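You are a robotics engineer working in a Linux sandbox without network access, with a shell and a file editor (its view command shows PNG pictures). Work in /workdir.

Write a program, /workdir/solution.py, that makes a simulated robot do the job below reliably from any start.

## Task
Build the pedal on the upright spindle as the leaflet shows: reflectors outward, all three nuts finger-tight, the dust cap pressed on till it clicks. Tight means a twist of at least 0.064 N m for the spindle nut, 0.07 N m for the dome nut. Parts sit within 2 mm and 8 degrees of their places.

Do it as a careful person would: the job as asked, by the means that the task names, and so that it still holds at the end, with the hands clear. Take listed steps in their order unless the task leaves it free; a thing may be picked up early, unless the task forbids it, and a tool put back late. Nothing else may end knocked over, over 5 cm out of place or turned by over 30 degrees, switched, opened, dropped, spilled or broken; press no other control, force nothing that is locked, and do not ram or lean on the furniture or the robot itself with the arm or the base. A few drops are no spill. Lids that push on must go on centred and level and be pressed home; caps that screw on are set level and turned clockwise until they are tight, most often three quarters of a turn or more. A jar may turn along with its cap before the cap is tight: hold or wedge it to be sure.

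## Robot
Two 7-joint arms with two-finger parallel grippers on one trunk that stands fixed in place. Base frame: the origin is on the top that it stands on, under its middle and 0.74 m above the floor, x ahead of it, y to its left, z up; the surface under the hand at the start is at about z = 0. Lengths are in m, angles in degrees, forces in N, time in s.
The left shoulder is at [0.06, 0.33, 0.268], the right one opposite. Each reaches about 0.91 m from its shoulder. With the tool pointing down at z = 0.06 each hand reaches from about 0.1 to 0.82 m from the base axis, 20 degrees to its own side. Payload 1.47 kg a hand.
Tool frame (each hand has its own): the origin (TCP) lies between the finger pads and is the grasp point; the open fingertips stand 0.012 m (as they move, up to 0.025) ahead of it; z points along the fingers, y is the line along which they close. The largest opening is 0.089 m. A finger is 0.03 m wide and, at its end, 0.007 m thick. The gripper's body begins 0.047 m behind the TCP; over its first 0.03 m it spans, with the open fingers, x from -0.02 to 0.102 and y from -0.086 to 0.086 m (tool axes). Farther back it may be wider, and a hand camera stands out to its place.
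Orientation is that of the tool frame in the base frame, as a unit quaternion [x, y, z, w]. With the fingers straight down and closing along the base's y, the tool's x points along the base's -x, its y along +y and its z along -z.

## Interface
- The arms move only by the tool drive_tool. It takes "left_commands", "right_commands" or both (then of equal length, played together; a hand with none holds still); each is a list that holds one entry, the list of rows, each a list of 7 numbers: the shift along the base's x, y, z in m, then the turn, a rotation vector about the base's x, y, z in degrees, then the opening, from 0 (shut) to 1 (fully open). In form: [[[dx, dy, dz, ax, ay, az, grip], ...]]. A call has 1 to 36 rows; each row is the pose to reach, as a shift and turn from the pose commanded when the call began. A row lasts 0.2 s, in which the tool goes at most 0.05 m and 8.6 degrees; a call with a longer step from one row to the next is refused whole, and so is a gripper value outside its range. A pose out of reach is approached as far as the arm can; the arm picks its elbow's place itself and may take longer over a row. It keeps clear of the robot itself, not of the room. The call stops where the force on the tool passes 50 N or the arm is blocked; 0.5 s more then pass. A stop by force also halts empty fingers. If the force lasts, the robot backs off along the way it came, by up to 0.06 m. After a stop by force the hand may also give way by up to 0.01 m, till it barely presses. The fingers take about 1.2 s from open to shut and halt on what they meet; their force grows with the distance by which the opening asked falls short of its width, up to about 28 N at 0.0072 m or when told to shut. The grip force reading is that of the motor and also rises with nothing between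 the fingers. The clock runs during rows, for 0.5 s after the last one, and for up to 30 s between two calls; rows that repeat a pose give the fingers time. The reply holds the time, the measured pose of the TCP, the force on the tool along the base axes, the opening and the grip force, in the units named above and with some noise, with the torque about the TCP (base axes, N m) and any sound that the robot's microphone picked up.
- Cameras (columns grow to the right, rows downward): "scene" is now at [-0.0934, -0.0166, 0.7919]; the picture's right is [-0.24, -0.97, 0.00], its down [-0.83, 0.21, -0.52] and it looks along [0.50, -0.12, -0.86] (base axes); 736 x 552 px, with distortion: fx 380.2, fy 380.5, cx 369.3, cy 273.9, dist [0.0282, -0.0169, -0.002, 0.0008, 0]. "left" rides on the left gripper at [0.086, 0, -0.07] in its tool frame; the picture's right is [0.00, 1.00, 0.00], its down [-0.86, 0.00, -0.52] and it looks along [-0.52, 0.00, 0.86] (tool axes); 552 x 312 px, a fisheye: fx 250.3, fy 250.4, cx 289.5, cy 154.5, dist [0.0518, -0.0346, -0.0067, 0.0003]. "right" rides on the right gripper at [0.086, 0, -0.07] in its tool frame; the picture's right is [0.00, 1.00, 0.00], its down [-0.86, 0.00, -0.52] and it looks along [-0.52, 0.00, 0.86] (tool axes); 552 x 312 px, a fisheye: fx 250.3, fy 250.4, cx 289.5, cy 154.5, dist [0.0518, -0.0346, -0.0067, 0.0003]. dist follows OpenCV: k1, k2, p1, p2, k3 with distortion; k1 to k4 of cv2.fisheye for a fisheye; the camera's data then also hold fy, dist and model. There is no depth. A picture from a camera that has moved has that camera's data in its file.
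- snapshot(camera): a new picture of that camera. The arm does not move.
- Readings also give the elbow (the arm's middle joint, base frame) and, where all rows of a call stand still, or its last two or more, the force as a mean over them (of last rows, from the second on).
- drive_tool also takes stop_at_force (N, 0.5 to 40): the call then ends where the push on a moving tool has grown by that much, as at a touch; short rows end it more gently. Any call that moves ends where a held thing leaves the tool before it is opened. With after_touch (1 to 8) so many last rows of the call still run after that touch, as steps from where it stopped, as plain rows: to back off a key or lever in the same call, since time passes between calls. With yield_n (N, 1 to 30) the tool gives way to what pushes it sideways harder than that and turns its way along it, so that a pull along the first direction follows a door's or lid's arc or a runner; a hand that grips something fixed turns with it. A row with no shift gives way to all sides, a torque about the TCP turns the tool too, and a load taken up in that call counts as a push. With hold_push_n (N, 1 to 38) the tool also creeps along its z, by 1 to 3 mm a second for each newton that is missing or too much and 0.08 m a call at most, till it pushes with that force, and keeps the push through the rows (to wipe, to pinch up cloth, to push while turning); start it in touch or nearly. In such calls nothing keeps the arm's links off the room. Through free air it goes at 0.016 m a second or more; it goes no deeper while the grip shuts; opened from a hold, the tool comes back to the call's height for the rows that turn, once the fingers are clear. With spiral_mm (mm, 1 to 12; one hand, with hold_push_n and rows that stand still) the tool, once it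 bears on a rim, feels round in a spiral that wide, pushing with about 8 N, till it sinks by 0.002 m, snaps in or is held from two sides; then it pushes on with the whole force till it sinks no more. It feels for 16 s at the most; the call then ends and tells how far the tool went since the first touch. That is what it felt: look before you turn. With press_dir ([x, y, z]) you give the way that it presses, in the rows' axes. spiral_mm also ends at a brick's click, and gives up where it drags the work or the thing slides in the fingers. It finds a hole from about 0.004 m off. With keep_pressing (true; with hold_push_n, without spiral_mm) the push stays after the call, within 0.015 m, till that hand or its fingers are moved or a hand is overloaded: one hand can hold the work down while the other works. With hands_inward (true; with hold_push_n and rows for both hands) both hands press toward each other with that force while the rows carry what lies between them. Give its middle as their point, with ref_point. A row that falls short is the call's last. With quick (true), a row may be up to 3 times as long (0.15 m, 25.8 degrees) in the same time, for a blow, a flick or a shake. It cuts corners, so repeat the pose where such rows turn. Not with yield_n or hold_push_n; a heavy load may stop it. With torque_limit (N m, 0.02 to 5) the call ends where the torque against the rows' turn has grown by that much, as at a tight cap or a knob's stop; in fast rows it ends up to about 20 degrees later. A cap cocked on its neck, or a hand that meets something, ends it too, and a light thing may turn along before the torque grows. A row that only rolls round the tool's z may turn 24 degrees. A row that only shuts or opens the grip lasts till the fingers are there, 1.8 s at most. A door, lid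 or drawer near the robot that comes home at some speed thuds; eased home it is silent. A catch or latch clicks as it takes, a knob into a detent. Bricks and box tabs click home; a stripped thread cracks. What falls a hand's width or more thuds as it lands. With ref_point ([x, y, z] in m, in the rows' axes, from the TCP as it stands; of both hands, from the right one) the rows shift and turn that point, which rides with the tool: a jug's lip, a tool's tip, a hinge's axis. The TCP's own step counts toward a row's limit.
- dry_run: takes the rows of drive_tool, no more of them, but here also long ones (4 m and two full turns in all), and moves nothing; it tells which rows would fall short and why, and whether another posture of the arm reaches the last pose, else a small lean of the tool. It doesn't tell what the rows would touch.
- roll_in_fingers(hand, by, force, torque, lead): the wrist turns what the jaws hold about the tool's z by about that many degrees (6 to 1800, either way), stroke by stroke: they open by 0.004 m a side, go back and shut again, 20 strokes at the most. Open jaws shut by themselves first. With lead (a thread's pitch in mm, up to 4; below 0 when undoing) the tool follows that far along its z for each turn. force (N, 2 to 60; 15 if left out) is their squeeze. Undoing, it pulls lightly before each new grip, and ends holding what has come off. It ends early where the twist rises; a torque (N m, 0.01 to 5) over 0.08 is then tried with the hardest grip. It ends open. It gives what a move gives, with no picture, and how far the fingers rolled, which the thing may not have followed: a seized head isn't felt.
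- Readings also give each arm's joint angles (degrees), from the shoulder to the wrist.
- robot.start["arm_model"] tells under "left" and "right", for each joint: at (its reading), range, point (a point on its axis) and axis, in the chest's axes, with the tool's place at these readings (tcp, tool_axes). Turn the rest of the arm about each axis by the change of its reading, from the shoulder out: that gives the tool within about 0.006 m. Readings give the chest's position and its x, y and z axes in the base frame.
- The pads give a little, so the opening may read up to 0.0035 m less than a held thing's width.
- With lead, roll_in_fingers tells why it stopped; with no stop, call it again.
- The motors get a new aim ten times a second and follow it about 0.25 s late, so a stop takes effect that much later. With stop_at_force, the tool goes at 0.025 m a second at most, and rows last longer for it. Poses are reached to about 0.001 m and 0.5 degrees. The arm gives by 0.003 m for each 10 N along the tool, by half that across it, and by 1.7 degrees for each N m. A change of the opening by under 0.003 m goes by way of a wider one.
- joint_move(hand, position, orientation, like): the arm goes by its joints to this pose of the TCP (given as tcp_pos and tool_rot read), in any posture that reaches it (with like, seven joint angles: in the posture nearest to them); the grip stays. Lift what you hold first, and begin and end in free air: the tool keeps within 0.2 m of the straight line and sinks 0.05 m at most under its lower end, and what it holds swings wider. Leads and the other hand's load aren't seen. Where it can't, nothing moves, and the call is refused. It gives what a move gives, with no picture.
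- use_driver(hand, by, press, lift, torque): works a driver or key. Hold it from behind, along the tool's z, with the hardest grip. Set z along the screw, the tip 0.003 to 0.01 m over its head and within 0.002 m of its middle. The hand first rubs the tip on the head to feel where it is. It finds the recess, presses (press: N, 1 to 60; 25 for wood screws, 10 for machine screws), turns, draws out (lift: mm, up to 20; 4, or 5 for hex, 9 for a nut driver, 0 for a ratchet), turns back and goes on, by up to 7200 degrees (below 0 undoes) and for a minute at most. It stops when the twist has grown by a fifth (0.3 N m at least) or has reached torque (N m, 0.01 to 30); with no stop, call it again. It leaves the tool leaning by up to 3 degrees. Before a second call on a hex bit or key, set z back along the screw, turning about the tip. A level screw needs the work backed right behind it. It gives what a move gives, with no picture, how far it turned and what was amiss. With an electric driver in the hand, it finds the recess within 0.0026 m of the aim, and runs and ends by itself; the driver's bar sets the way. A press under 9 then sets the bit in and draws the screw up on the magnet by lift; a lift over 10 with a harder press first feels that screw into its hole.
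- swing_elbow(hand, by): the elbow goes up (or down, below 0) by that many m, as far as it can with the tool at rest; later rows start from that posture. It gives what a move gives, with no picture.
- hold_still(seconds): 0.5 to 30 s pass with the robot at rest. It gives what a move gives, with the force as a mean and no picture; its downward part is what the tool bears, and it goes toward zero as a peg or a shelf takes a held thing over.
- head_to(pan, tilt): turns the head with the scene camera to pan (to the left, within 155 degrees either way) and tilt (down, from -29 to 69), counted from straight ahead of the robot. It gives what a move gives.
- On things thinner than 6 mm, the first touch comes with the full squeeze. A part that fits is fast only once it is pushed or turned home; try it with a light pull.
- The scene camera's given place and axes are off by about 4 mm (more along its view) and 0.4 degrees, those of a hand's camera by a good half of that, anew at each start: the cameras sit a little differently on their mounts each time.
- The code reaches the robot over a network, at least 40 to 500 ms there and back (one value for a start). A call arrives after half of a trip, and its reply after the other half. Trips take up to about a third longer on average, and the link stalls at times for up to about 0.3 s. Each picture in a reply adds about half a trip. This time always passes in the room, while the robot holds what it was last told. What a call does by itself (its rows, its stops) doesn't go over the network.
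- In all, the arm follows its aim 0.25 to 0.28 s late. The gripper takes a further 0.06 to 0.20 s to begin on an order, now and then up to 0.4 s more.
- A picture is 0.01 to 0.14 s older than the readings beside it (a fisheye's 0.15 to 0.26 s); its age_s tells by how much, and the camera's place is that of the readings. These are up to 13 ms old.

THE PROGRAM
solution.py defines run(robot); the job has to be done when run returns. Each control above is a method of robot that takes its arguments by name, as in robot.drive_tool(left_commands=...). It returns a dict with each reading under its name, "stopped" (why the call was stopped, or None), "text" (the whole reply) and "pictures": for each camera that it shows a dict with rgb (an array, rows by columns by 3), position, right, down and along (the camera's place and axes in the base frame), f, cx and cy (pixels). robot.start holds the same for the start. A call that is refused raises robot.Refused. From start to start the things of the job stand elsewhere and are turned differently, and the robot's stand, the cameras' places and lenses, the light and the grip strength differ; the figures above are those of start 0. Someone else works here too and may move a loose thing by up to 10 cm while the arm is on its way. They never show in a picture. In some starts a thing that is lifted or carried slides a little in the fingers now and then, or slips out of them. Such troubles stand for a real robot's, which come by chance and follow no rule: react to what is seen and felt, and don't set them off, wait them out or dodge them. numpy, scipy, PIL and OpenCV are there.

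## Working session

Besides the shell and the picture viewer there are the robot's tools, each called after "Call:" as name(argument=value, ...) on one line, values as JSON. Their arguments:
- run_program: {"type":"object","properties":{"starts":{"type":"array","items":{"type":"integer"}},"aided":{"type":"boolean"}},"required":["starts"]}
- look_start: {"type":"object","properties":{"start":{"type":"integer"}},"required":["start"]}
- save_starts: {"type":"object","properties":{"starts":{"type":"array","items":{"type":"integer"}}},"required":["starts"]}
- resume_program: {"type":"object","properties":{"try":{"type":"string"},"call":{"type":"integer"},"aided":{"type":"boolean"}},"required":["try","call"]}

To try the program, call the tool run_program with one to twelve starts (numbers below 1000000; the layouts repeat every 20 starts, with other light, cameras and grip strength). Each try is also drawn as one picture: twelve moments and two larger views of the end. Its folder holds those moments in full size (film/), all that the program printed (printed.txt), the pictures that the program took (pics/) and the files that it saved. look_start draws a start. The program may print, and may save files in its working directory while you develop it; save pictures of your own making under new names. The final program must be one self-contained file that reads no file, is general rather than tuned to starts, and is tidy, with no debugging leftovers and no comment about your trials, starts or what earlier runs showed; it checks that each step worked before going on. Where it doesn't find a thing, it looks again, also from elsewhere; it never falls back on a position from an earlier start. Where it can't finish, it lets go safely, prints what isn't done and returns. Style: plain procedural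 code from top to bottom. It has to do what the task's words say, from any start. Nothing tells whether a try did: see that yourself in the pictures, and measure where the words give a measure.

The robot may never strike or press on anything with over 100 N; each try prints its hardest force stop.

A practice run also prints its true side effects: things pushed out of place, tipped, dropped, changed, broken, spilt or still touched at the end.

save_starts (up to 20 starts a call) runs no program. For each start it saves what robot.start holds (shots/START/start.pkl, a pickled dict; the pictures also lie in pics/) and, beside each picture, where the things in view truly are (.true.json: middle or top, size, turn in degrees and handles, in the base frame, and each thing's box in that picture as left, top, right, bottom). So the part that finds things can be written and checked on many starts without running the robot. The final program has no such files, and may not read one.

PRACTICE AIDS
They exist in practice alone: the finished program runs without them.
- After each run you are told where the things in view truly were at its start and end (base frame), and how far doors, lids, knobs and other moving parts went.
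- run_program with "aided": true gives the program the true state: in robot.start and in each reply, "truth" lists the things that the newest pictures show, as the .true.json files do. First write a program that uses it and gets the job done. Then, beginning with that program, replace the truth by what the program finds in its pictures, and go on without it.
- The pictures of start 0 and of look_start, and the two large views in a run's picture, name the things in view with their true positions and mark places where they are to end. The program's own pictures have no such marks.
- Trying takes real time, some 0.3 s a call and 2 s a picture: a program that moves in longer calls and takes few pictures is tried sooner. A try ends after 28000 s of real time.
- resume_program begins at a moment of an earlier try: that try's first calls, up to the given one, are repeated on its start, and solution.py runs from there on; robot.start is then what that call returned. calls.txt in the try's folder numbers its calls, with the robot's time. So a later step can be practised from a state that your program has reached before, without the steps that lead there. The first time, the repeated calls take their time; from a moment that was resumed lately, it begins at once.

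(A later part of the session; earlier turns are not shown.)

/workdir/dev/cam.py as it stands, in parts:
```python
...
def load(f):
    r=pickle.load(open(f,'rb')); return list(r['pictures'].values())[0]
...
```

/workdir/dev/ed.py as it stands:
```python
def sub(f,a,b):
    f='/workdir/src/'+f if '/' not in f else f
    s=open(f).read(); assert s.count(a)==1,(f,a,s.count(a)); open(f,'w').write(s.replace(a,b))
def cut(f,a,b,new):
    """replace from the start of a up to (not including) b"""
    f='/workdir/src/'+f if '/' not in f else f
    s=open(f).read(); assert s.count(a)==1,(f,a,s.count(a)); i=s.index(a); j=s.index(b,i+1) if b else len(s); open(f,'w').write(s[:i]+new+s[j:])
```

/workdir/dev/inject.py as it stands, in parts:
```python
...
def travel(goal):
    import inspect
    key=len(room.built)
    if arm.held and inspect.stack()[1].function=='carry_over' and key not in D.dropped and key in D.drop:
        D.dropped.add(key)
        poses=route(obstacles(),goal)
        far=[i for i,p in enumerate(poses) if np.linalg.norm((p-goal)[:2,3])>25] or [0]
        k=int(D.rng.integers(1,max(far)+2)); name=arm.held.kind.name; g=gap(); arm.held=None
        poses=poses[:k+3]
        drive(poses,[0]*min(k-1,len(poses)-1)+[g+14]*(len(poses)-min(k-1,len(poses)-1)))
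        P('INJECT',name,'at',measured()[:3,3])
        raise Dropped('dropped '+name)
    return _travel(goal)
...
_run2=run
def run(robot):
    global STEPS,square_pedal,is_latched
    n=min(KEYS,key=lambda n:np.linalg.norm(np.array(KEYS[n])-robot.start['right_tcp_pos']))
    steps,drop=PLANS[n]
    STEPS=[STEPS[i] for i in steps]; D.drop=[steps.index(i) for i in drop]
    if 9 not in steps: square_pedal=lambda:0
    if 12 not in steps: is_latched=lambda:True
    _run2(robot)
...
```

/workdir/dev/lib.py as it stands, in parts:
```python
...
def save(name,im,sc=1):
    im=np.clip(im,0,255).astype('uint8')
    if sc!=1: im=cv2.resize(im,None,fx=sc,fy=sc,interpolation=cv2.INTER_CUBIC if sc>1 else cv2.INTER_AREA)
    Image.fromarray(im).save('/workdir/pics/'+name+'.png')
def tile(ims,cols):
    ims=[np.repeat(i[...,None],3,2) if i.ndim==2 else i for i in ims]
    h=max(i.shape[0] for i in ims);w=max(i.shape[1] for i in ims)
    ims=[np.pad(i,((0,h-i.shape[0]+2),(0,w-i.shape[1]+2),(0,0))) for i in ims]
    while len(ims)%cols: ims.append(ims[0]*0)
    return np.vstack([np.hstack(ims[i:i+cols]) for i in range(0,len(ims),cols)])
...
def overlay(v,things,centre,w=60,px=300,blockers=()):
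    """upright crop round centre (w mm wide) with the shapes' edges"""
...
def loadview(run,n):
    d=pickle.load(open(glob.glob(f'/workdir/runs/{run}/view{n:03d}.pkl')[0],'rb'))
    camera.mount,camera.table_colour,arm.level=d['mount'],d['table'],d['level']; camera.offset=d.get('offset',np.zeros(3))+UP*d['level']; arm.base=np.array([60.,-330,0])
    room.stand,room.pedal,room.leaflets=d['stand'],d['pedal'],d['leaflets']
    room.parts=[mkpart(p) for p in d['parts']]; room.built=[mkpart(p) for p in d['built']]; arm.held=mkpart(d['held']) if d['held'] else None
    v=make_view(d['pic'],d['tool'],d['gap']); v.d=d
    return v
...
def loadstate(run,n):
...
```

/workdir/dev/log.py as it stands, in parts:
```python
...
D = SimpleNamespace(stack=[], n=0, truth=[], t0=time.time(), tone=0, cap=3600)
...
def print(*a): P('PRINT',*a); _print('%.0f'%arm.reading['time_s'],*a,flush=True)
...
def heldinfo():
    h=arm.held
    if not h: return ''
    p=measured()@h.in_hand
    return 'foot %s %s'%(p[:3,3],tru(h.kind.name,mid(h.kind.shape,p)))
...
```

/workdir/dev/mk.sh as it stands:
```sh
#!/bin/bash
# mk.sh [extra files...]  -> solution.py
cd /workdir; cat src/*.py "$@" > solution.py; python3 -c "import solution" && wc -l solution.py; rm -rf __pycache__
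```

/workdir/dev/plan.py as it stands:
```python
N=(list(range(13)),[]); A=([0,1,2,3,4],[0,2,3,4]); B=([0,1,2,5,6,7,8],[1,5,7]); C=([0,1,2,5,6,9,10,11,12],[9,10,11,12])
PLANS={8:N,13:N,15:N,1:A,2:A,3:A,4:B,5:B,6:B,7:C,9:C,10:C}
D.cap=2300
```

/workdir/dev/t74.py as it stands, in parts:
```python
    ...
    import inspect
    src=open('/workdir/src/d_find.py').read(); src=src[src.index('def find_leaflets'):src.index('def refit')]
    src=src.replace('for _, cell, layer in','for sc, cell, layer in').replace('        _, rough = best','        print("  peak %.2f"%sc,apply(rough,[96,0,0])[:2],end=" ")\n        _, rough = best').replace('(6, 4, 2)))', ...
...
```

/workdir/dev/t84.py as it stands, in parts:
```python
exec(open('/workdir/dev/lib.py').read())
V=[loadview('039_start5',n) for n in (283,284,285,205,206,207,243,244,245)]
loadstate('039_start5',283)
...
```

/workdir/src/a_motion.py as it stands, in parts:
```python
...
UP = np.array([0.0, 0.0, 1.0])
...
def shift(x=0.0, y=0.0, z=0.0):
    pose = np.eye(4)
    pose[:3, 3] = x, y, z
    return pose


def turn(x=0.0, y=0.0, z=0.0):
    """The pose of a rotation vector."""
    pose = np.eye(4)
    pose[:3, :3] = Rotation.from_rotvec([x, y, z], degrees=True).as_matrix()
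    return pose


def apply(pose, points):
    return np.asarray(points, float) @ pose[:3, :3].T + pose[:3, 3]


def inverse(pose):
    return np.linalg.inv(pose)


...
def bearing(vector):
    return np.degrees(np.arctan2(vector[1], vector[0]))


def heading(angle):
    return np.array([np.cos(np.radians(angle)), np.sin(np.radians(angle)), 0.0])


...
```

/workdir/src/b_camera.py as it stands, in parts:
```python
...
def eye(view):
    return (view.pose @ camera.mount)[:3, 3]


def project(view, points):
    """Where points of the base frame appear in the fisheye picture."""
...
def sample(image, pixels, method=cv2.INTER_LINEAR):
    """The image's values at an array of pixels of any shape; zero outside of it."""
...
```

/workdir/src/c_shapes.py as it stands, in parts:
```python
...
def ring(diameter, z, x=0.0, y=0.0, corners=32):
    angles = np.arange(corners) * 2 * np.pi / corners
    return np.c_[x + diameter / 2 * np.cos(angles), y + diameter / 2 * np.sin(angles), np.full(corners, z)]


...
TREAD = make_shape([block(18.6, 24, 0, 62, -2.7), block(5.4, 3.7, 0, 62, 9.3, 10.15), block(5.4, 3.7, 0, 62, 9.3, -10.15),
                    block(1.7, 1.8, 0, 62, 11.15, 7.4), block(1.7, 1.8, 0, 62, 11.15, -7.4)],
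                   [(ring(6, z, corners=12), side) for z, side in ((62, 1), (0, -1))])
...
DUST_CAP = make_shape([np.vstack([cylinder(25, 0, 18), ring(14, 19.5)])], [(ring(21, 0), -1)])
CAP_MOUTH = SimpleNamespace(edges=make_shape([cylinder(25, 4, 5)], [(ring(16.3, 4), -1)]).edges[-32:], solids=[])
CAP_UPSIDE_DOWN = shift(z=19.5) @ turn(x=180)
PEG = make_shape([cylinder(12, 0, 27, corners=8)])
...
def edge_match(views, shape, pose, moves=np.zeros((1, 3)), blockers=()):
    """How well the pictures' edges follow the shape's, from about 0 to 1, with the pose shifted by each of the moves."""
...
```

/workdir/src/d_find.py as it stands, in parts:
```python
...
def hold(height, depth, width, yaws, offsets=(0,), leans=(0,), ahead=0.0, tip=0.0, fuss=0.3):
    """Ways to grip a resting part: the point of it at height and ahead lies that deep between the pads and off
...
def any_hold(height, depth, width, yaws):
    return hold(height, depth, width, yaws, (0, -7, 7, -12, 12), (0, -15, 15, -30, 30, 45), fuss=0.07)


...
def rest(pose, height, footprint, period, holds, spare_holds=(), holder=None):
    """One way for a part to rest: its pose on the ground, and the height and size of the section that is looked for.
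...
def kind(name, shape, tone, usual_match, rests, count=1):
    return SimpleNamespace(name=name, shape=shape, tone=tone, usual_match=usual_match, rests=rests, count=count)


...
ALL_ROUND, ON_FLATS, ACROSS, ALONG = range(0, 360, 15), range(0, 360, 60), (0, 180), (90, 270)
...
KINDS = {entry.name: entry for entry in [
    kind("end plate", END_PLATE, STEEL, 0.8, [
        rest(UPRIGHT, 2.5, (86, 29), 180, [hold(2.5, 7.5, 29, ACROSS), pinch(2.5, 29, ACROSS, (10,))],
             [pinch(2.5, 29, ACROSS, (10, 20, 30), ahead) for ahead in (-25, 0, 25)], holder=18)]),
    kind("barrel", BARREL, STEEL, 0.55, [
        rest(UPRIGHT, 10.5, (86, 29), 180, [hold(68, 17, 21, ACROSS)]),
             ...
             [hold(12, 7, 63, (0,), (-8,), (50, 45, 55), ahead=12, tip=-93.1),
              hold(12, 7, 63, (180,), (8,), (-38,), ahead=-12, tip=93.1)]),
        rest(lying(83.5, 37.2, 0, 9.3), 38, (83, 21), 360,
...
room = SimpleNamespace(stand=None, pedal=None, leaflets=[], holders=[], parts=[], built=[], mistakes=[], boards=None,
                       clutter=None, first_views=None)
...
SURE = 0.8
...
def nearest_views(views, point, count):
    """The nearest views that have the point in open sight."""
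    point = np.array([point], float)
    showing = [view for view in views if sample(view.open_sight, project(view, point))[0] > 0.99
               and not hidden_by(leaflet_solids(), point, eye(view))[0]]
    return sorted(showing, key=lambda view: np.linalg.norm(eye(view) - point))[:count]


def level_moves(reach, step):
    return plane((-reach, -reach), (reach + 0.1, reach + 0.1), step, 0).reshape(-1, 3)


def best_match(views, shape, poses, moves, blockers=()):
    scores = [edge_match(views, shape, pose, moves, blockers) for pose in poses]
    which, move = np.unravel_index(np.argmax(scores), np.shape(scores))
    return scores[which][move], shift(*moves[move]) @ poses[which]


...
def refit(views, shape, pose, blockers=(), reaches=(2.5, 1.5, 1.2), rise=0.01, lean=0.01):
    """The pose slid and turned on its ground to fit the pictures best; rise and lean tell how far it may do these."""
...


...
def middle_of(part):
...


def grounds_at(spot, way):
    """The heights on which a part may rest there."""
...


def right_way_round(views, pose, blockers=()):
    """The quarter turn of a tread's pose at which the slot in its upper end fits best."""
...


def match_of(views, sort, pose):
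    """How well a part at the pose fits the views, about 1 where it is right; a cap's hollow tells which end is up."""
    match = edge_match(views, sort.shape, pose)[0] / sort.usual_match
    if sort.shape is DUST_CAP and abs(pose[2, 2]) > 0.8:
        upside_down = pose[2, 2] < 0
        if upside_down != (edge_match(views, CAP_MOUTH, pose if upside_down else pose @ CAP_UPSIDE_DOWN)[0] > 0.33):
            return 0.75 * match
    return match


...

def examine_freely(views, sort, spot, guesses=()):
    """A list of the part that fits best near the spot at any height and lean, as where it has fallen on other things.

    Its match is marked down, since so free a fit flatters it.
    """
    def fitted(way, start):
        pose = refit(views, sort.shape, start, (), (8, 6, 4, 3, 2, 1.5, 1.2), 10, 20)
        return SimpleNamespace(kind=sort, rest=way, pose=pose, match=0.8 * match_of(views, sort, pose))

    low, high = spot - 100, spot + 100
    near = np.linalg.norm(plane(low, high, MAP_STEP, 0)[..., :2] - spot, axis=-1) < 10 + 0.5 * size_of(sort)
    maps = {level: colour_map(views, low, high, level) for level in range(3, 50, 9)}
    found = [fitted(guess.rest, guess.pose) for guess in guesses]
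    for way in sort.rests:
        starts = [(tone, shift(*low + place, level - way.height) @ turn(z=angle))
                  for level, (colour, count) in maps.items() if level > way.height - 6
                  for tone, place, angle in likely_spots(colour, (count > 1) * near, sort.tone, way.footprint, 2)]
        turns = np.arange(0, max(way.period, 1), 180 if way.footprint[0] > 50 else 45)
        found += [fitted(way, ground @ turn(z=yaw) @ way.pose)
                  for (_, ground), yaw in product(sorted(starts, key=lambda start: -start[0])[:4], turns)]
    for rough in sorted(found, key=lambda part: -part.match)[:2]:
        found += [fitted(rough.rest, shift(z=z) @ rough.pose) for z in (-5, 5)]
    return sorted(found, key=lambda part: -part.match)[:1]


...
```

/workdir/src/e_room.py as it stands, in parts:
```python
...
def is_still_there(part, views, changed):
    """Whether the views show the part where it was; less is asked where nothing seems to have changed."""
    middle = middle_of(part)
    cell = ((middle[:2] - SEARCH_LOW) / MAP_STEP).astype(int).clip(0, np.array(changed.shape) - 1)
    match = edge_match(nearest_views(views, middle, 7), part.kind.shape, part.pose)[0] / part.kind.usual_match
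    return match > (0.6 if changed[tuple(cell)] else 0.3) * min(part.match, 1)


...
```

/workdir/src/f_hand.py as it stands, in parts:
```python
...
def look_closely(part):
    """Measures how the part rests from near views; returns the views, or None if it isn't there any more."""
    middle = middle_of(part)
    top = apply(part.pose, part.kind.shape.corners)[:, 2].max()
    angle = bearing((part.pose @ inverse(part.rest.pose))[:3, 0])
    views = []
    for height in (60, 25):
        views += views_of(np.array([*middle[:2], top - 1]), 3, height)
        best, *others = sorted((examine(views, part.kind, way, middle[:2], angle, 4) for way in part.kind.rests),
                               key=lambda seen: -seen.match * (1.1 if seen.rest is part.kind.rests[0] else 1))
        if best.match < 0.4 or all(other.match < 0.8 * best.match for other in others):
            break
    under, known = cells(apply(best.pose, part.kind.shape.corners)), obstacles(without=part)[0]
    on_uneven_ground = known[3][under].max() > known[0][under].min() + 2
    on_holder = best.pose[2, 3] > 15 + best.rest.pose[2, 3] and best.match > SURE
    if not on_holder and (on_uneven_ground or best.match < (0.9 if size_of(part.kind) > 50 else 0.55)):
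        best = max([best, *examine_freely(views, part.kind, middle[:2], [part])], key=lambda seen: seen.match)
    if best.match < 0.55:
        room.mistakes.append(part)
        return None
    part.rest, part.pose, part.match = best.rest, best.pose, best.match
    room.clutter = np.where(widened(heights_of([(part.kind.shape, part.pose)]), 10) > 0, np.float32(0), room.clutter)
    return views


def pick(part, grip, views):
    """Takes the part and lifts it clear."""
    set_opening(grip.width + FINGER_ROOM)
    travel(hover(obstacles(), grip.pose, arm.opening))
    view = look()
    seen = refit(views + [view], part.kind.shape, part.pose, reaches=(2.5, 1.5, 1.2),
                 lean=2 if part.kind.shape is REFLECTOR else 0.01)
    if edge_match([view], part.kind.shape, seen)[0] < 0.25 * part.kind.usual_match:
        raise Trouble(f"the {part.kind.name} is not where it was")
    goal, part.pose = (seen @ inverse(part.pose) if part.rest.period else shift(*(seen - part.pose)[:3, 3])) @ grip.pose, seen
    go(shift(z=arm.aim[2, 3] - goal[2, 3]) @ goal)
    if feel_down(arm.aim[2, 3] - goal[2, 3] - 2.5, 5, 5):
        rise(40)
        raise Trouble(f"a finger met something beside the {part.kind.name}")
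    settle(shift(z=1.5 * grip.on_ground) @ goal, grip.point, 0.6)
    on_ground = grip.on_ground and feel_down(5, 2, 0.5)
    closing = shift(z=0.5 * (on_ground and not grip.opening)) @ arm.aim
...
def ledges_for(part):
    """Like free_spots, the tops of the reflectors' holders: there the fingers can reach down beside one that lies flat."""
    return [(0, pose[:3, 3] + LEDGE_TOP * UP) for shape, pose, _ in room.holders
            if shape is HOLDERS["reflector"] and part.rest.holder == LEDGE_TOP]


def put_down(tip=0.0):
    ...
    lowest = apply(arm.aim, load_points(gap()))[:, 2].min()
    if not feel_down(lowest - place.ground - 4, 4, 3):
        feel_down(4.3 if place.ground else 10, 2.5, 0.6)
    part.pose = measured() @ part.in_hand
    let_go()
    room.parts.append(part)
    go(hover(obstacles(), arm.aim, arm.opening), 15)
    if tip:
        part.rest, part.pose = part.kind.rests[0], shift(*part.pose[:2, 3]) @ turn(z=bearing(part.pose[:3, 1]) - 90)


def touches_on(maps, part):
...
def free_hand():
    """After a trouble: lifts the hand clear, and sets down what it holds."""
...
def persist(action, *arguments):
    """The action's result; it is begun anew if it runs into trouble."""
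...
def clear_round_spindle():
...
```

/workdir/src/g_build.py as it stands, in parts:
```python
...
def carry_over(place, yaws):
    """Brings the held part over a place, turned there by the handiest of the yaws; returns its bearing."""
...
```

View /workdir/pics/pv.png

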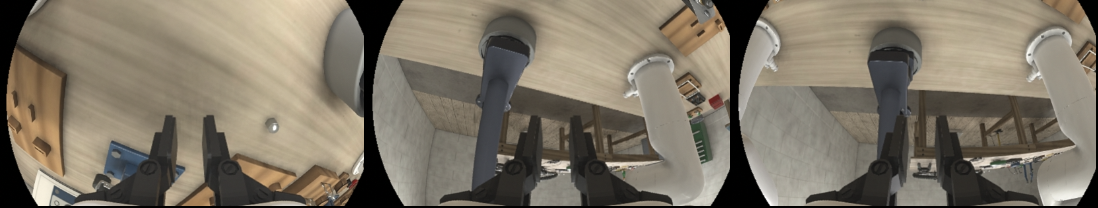

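```bash
cd /workdir; export OMP_NUM_THREADS=1 OPENBLAS_NUM_THREADS=1; cat > /tmp/e5.py <<'EOF'
exec(open('/workdir/dev/ed.py').read())
sub('f_hand.py','''    if edge_match([view], part.kind.shape, seen)[0] < 0.25 * part.kind.usual_match:
''','''    in_sight = nearest_views([view], middle_of(part), 1)
    if in_sight and edge_match(in_sight, part.kind.shape, seen)[0] < 0.25 * part.kind.usual_match:
''')
EOF
python3 /tmp/e5.py
grep -n "close dust cap\|INJECT dust\|put_down\|TROUBLE" runs/039_start9/log.txt | tail -22 | cut -c1-170
cat > dev/t90.py <<'EOF'
exec(open('/workdir/dev/lib.py').read())
C=pickle.load(open('/workdir/data/caps.pkl','rb')); ims=[]
for run,n,pose,tilt in C[:2]+C[14:]:
    ims+=[overlay(loadview(run,j),[],apply(pose,UP*10),40,120) for j in range(n,n+3)]
    print(run,n,tilt,pose[:3,2])
save('pv',tile(ims,9))
EOF
python3 dev/t90.py
```

```text
95: 689.1   TROUBLE dropped end plate
123: 986.0   TROUBLE dropped dome nut
166:1460.0    TROUBLE the dome nut slipped out of the fingers
184:1673.2   put_down 0.0
193:1728.5   TROUBLE dropped dome nut
231:2140.8    close dust cap views 207 n 3  [ 283.3 -375.1    9.7] yaw 6  tilt 0 match 0.98 true-bel [-0.3  0.1  0.3] yaw -54.0 tilt 0
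264:2183.5   put_down 0.0
267:2221.4    close dust cap views 213 n 3  [130.1  85.5   9.8] yaw -4  tilt 0 match 1.00 true-bel [-0.1 -0.5  0.2] yaw 60.0 tilt 0
273:2246.6   INJECT dust cap at [ 348.1 -379.6  185.8]
274:2246.6   TROUBLE dropped dust cap
285:2385.6    close dust cap views 233 n 3  [ 476.8 -378.7    9.7] yaw -7 L2 tilt 0 match 0.78 true-bel [ 0.2 -0.3  0.3] yaw -42.0 tilt 180
291:2427.1   put_down 65
294:2464.8    close dust cap views 239 n 3  [134.5  96.1  12.5] yaw 59 L tilt 0 match 0.87 true-bel [ 0.5 -0.1  0.5] yaw -33.0 tilt 90
300:2484.4   put_down 0.0
304:2525.7    close dust cap views 245 n 3  [ 131.  -561.9   12.5] yaw -130 L tilt 0 match 0.92 true-bel [ 1.   0.9 -0.5] yaw 150.0 tilt 90
310:2550.5   put_down 72
315:2605.4    close dust cap views 251 n 6  [ 164.5 -552.1    9.8] yaw 30  tilt 0 match 0.90 true-bel [-0.5 -0.9  0.2] yaw -132.0 tilt 180
372:2913.4    TROUBLE the dust cap sticks on its way down
375:2915.3   put_down
381:2964.9    close dust cap views 262 n 6  [ 131.8 -557.6    9.8] yaw -35  tilt 0 match 0.88 true-bel [ 0.2 -1.4  0.2] yaw -103.0 tilt 180
025_start2 194 0 [0. 0. 1.]
025_start2 205 0 [-0. -0.  1.]
039_start9 233 180 [ 0. -0. -1.]
039_start9 239 90 [ 0.55  0.84 -0.  ]
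039_start9 245 90 [-0.5  -0.87  0.  ]
039_start9 251 180 [ 0.  0. -1.]
039_start9 262 180 [ 0.  0. -1.]
```

View /workdir/pics/pv.png

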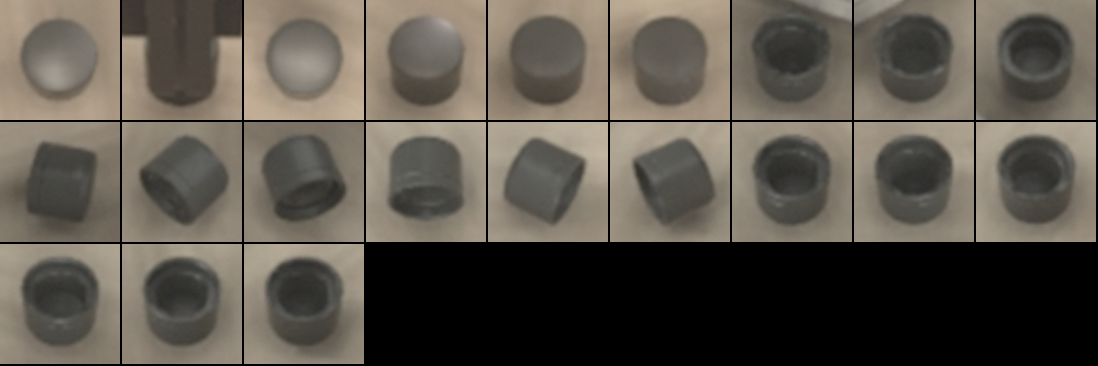

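```bash
cd /workdir; export OMP_NUM_THREADS=1 OPENBLAS_NUM_THREADS=1; cat > dev/t91.py <<'EOF'
exec(open('/workdir/dev/lib.py').read())
C=pickle.load(open('/workdir/data/caps.pkl','rb'))
def feats(v,pose):
    e=apply(inverse(pose),eye(v))-UP*10; c=e[2]/np.linalg.norm(e)
    z=19 if c>0 else 0
    P=project(v,apply(pose,np.vstack([ring(d,z) for d in (5,9,12,15,17)])))
    if sample(v.open_sight,P).min()<.99: return None
    L=v.colour[...,0]
    dog=cv2.GaussianBlur(L,(0,0),1.5)-L
    b=bearing(e)
    W=project(v,apply(pose,np.array([12.5*heading(b+a)+UP*h for a in range(-50,51,10) for h in (5,8,11,14)])))
    w=np.median(sample(L,W))
    return c,np.percentile(sample(L,P),20)-w,np.percentile(sample(dog,P),90),np.linalg.norm(sample(v.grain,P),axis=1).mean(),np.linalg.norm(e)
for run,n,pose,tilt in C:
    o=''
    for j in range(n,n+3):
        f=feats(loadview(run,j),pose)
        if f: o+=' | c%5.2f dk%5.2f dog%.3f gr%.2f D%d'%f
    print(run[2:],tilt,o)
EOF
python3 dev/t91.py
```

```text
5_start2 0  | c 0.97 dk-0.03 dog0.008 gr0.32 D163 | c 0.98 dk-0.06 dog0.003 gr0.46 D162
5_start2 0  | c 0.84 dk 0.46 dog0.007 gr0.30 D164 | c 0.84 dk 0.23 dog0.008 gr0.06 D163 | c 0.85 dk 0.06 dog0.009 gr0.05 D164
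0_start12 0  | c 0.85 dk 0.09 dog0.007 gr0.03 D165 | c 0.89 dk 0.19 dog0.010 gr0.12 D190 | c 0.85 dk-0.32 dog0.032 gr0.26 D164
0_start12 0  | c 0.75 dk 0.25 dog0.014 gr0.14 D184 | c 0.78 dk 0.29 dog0.022 gr0.04 D194 | c 0.97 dk 0.01 dog0.006 gr0.34 D162
0_start12 0  | c 0.85 dk 0.25 dog0.010 gr0.03 D164 | c 0.85 dk 0.38 dog0.008 gr0.08 D164 | c 0.85 dk 0.42 dog0.008 gr0.11 D164
0_start19 0  | c 0.63 dk 0.57 dog0.018 gr0.28 D175 | c 0.63 dk 0.42 dog0.028 gr0.08 D175 | c 0.88 dk 0.38 dog0.021 gr0.21 D290
0_start19 0  | c 0.86 dk 0.24 dog0.007 gr0.12 D155 | c 0.86 dk 0.31 dog0.008 gr0.25 D156 | c 0.85 dk 0.34 dog0.006 gr0.19 D156
0_start3 0  | c 0.63 dk 0.47 dog0.045 gr0.17 D181 | c 0.99 dk-0.15 dog0.006 gr0.39 D230 | c 0.99 dk-0.05 dog0.008 gr0.41 D265
0_start3 0  | c 0.85 dk 0.31 dog0.007 gr0.06 D161 | c 0.86 dk 0.45 dog0.009 gr0.09 D162 | c 0.85 dk 0.34 dog0.008 gr0.08 D162
1_start5 0  | c 0.99 dk-0.11 dog0.002 gr0.40 D228 | c 0.99 dk 0.03 dog0.004 gr0.30 D226
1_start5 0  | c 0.85 dk 0.34 dog0.006 gr0.17 D164 | c 0.85 dk 0.47 dog0.009 gr0.18 D164 | c 0.85 dk 0.28 dog0.011 gr0.24 D163
1_start7 0  | c 0.85 dk 0.20 dog0.009 gr0.05 D160 | c 0.84 dk 0.30 dog0.007 gr0.17 D163 | c 0.85 dk 0.46 dog0.008 gr0.14 D163
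3_start3 0  | c 0.60 dk-0.03 dog0.010 gr0.15 D190 | c 0.99 dk-0.04 dog0.006 gr0.09 D230
3_start3 0  | c 0.63 dk 0.46 dog0.023 gr0.19 D181 | c 0.74 dk 0.53 dog0.013 gr0.17 D209 | c 0.99 dk-0.12 dog0.008 gr0.35 D230
9_start9 180  | c-0.86 dk-0.51 dog0.044 gr0.12 D162 | c-0.86 dk-0.35 dog0.034 gr0.12 D167 | c-0.89 dk-0.34 dog0.074 gr0.24 D186
9_start9 90  | c-0.12 dk 0.02 dog0.081 gr0.44 D160 | c 0.39 dk-0.46 dog0.084 gr0.25 D160 | c 0.51 dk-0.45 dog0.082 gr0.21 D161
9_start9 90  | c 0.51 dk-0.45 dog0.079 gr0.28 D165 | c 0.25 dk-0.26 dog0.119 gr0.51 D164 | c 0.25 dk-0.38 dog0.163 gr0.55 D165
9_start9 180  | c-0.84 dk-0.50 dog0.055 gr0.20 D164 | c-0.85 dk-0.58 dog0.037 gr0.15 D163 | c-0.85 dk-0.43 dog0.046 gr0.18 D163
9_start9 180  | c-0.86 dk-0.44 dog0.038 gr0.23 D164 | c-0.85 dk-0.48 dog0.053 gr0.21 D164 | c-0.85 dk-0.42 dog0.048 gr0.15 D164
```

```bash
cd /workdir; export OMP_NUM_THREADS=1 OPENBLAS_NUM_THREADS=1; cat > /tmp/e6.py <<'EOF'
exec(open('/workdir/dev/ed.py').read())
cut('c_shapes.py','CAP_MOUTH =','CAP_UPSIDE_DOWN =','')
cut('d_find.py','def match_of(','def examine_freely','''def mouth_darkness(views, pose):
    """How much darker than its side a cap at the pose looks at its open end; a middling value if no view faces that."""
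    shades = []
    for view in nearest_views(views, pose[:3, 3], 6):
        toward = apply(inverse(pose), eye(view)) - 10 * UP
        if toward[2] < -0.3 * np.linalg.norm(toward):
            mouth = np.vstack([ring(diameter, 0) for diameter in (5, 9, 12, 15, 17)])
            side = [12.5 * heading(bearing(toward) + angle) + z * UP for angle in range(-50, 51, 10) for z in (5, 8, 11, 14)]
            mouth, side = (sample(view.colour, project(view, apply(pose, points)))[:, 0] for points in (mouth, side))
            shades.append(np.median(side) - np.percentile(mouth, 20))
    return np.median(shades) if shades else 0.33 - 0.1 * abs(pose[2, 2])


def turn_cap_if_reversed(views, cap, expected):
    """A cap's outline is much the same end for end; its hollow tells, and else the way in which it was expected to lie."""
    other = cap.pose @ CAP_UPSIDE_DOWN
    if mouth_darkness(views, other) - mouth_darkness(views, cap.pose) > 0.15 * cap.pose[:2, 2] @ expected[:2, 2]:
        cap.rest = min(cap.kind.rests, key=lambda way: abs(way.pose[2, 2] - other[2, 2]))
        cap.pose = refit(views, DUST_CAP, other)


def match_of(views, sort, pose):
    """How well a part at the pose fits the views, about 1 where it is right."""
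    return edge_match(views, sort.shape, pose)[0] / sort.usual_match


def examine(views, sort, way, spot, angle, reach=5, slides=(0,)):
    """The part of that sort, resting that way, that fits best near the spot.

    A long one lies near the angle, and may have moved along it by one of the slides.
    """
    views = nearest_views(views, [*spot, (way.holder or 0) + way.height], 7)
    turns = np.arange(0, 90 if way.period == 360 and sort.shape is TREAD else max(way.period, 1), 15)
    moves = level_moves(reach, reach / 4)
    if way.footprint[0] > 50:
        turns = np.add.outer(np.arange(0, way.period, 180), angle + np.array([-8, 0, 8])).ravel()
        moves = np.vstack([moves + slide * heading(angle) for slide in slides])
    rough = [best_match(views, sort.shape, [shift(*spot, ground) @ turn(z=yaw) @ way.pose for yaw in turns], moves)
             for ground in grounds_at(spot, way)]
    least = max(0.2 * sort.usual_match, 0.6 * max(match for match, _ in rough))
    poses = [refit(views, sort.shape, pose) for match, pose in rough if match > least] or [rough[0][1]]
    match, pose = best_match(views, sort.shape, poses, np.zeros((1, 3)))
    if way.period == 360 and sort.shape is TREAD and match > least:
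        pose = right_way_round(views, pose)
    return SimpleNamespace(kind=sort, rest=way, pose=pose, match=match_of(views, sort, pose))


''')
sub('f_hand.py','''        best, *others = sorted((examine(views, part.kind, way, middle[:2], angle, 4) for way in part.kind.rests),
                               key=lambda seen: -seen.match * (1.1 if seen.rest is part.kind.rests[0] else 1))
''','''        finds = [examine(views, part.kind, way, middle[:2], angle, 4, range(-18, 19, 9)) for way in part.kind.rests]
        best, *others = sorted(finds, key=lambda seen: -seen.match * (1.1 if seen.rest is part.kind.rests[0] else 1))
''')
sub('f_hand.py','''        if best.match < 0.4 or all(other.match < 0.8 * best.match for other in others):
''','''        rivals = [other for other in others if abs(other.pose[2, 2] + best.pose[2, 2]) > 1e-3]
        if best.match < 0.4 or all(other.match < 0.8 * best.match for other in rivals):
''')
sub('f_hand.py','''    part.rest, part.pose, part.match = best.rest, best.pose, best.match
''','''    if part.kind.shape is DUST_CAP:
        turn_cap_if_reversed(views, best, part.pose)
    part.rest, part.pose, part.match = best.rest, best.pose, best.match
''')
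sub('f_hand.py','''    if tip:
        part.rest, part.pose = part.kind.rests[0], shift(*part.pose[:2, 3]) @ turn(z=bearing(part.pose[:3, 1]) - 90)
''','''    if tip and part.rest.pose is CAP_UPSIDE_DOWN:
        part.rest = part.kind.rests[1]
        part.pose = shift(*middle_of(part)[:2]) @ turn(z=bearing(part.pose[:3, 2])) @ part.rest.pose
    elif tip:
        part.rest, part.pose = part.kind.rests[0], shift(*part.pose[:2, 3]) @ turn(z=bearing(part.pose[:3, 1]) - 90)
''')
sub('e_room.py','''    match = edge_match(nearest_views(views, middle, 7), part.kind.shape, part.pose)[0] / part.kind.usual_match
''','''    match = match_of(nearest_views(views, middle, 7), part.kind, part.pose)
''')
sub('d_find.py','''              hold(12, 7, 63, (180,), (8,), (-38,), ahead=-12, tip=93.1)]),''','''              hold(12, 7, 63, (180,), (8,), (-38,), ahead=-12, tip=93.1)], [any_hold(12, 6, 21, ACROSS)]),''')
EOF
python3 /tmp/e6.py
cat > dev/t92.py <<'EOF'
exec(open('/workdir/dev/lib.py').read())
C=pickle.load(open('/workdir/data/caps.pkl','rb')); K=KINDS['dust cap']; o=''
for run,n,pose,tilt in C:
    V=[loadview(run,j) for j in range(n,n+3)]
    o+=' %d:%.2f/%.2f'%(tilt,mouth_darkness(V,pose),mouth_darkness(V,pose@CAP_UPSIDE_DOWN))
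print(o)
def test(run,n,name,cnt=3,pose=None):
    global views_of
    V=[loadview(run,j) for j in range(n,n+cnt)]; loadstate(run,n); it=iter([V[:3],V[3:]]); views_of=lambda *a:next(it)
    p=[p for p in room.parts if p.kind.name==name][-1]; t=time.process_time(); r=look_closely(p)
    T=min([t for t in V[0].d['truth'] if name.split()[-1] in t['name']],key=lambda t:np.linalg.norm(np.array(t['centre'])*1000-middle_of(p)))
    print(run,n,bool(r),[w is p.rest for w in p.kind.rests].index(True),'%.2f'%p.match,np.array(T['centre'])*1000-middle_of(p),T['tilt'],p.pose[:3,2],'%.1fs'%(time.process_time()-t))
test('039_start8',50,'barrel'); test('039_start5',246,'reflector'); test('039_start5',252,'reflector'); test('039_start5',136,'reflector')
for n in (207,233,239,245): test('039_start9',n,'dust cap')
test('039_start9',251,'dust cap',6)
EOF
python3 dev/t92.py
```

```text
 0:0.23/0.04 0:0.23/-0.23 0:0.23/-0.08 0:0.23/-0.24 0:0.23/-0.37 0:0.23/-0.42 0:0.23/-0.30 0:0.23/0.05 0:0.23/-0.34 0:0.23/0.03 0:0.23/-0.34 0:0.23/-0.29 0:0.23/0.04 0:0.23/-0.46 180:0.35/0.23 90:0.33/0.45 90:0.33/0.44 180:0.50/0.23 180:0.44/0.23
039_start8 50 True 1 0.73 [ 1.28 -0.63 -0.35] 100 [ 0.71 -0.68 -0.19] 3.2s
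039_start5 246 True 1 1.76 [-0.04 -0.33  0.5 ] 90 [0.97 0.24 0.  ] 0.2s
039_start5 252 True 1 1.79 [ 0.61 -0.19  0.5 ] 90 [0.49 0.87 0.  ] 0.2s
039_start5 136 True 0 1.16 [0.19 0.08 0.5 ] 0 [ 0. -0.  1.] 0.2s
039_start9 207 True 0 0.98 [-0.26  0.1   0.25] 0 [0. 0. 1.] 0.1s
039_start9 233 True 2 0.78 [ 0.26 -0.27  0.25] 180 [ 0. -0. -1.] 0.1s
039_start9 239 True 1 0.87 [ 0.47 -0.14  0.5 ] 90 [-0.54 -0.84 -0.  ] 0.1s
039_start9 245 True 1 0.92 [ 0.33 -0.29 -0.5 ] 90 [ 0.5   0.87 -0.  ] 0.1s
039_start9 251 True 2 0.93 [-0.39 -0.08  0.25] 180 [ 0.  0. -1.] 0.1s
```

```bash
cd /workdir; export OMP_NUM_THREADS=1 OPENBLAS_NUM_THREADS=1; cat > /tmp/e7.py <<'EOF'
exec(open('/workdir/dev/ed.py').read())
sub('f_hand.py','''        rivals = [other for other in others if abs(other.pose[2, 2] + best.pose[2, 2]) > 1e-3]
        if best.match < 0.4 or all(other.match < 0.8 * best.match for other in rivals):
''','''        if best.match < 0.4 or all(other.match < 0.8 * best.match for other in others):
''')
s=open('/workdir/dev/inject.py').read()
s=s.replace('''    steps,drop=PLANS[n]
''','''    if isinstance(PLANS[n],str): return juggle(robot,PLANS[n])
    steps,drop=PLANS[n]
''')
s+='''
_fetch=fetch
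def fetch(sort,*a,**k):
    room.parts.sort(key=lambda p:p.rest is p.kind.rests[0] and abs(p.pose[2,2])>.99)
    return _fetch(sort,*a,**k)
def juggle(robot,name):
    global STEPS,square_pedal,is_latched,carry_out
    def carry_out(*a):
        for k in range(30):
            if time.time()-D.t0>D.cap-150: break
            try:
                clear_round_spindle()
                fetch(KINDS[name]); print('READY',heldinfo())
                D.dropped=set(); D.drop=[0]
                carry_over(room.stand@turn(z=90),ACROSS)
            except Trouble as why:
                print('T:',why); free_hand()
                if isinstance(why,Missing): break
                persist(is_on_table,KINDS[name],SURE)
    STEPS=[s for s in STEPS if s[0]==name][:1]; square_pedal=lambda:0; is_latched=lambda:True
    _run2(robot)
'''
s=s.replace("k=int(D.rng.integers(1,max(far)+2))","k=int(min(D.rng.integers(1,max(far)+2,2)))")
open('/workdir/dev/inject.py','w').write(s)
open('/workdir/dev/plan.py','w').write('''
R=([0,1,2,5,6,7,8],[7,8])
PLANS={0:R,2:R,6:R,12:R,4:'barrel',8:'barrel',11:'barrel',9:'dust cap',14:'dust cap',7:'end plate'}
D.cap=1500
''')
EOF
python3 /tmp/e7.py; dev/mk.sh dev/log.py; time python3 dev/mock.py | tail -4; dev/mk.sh dev/log.py dev/inject.py dev/plan.py; cp -r src bak/src_040
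```

```text
2465 solution.py
TypeError: examine() takes from 5 to 6 positional arguments but 7 were given

10 END real 0 cpu 0
10 calls 11
2542 solution.py
real	0m0.605s
user	0m0.538s
sys	0m0.065s
```

```bash
cd /workdir; export OMP_NUM_THREADS=1 OPENBLAS_NUM_THREADS=1; grep -n "examine" dev/mock.py | cut -c1-220; sed -i 's/def examine(\([^)]*\)reach=5)/def examine(\1reach=5,slides=0)/' dev/mock.py; dev/mk.sh dev/log.py; python3 dev/mock.py | tail -4
```

```text
44:def examine(views,sort,way,spot,angle,reach=5):
48:def examine_freely(*a): return []
2465 solution.py
1450 Trying again: the pedal doesn't stay square to the stand.
1453 Not done: dust cap, because the dust cap could not be fitted.
1456 END real 16 cpu 16
1456 calls 1456
```

```bash
cd /workdir; dev/mk.sh dev/log.py dev/inject.py dev/plan.py
```

```text
2542 solution.py
```

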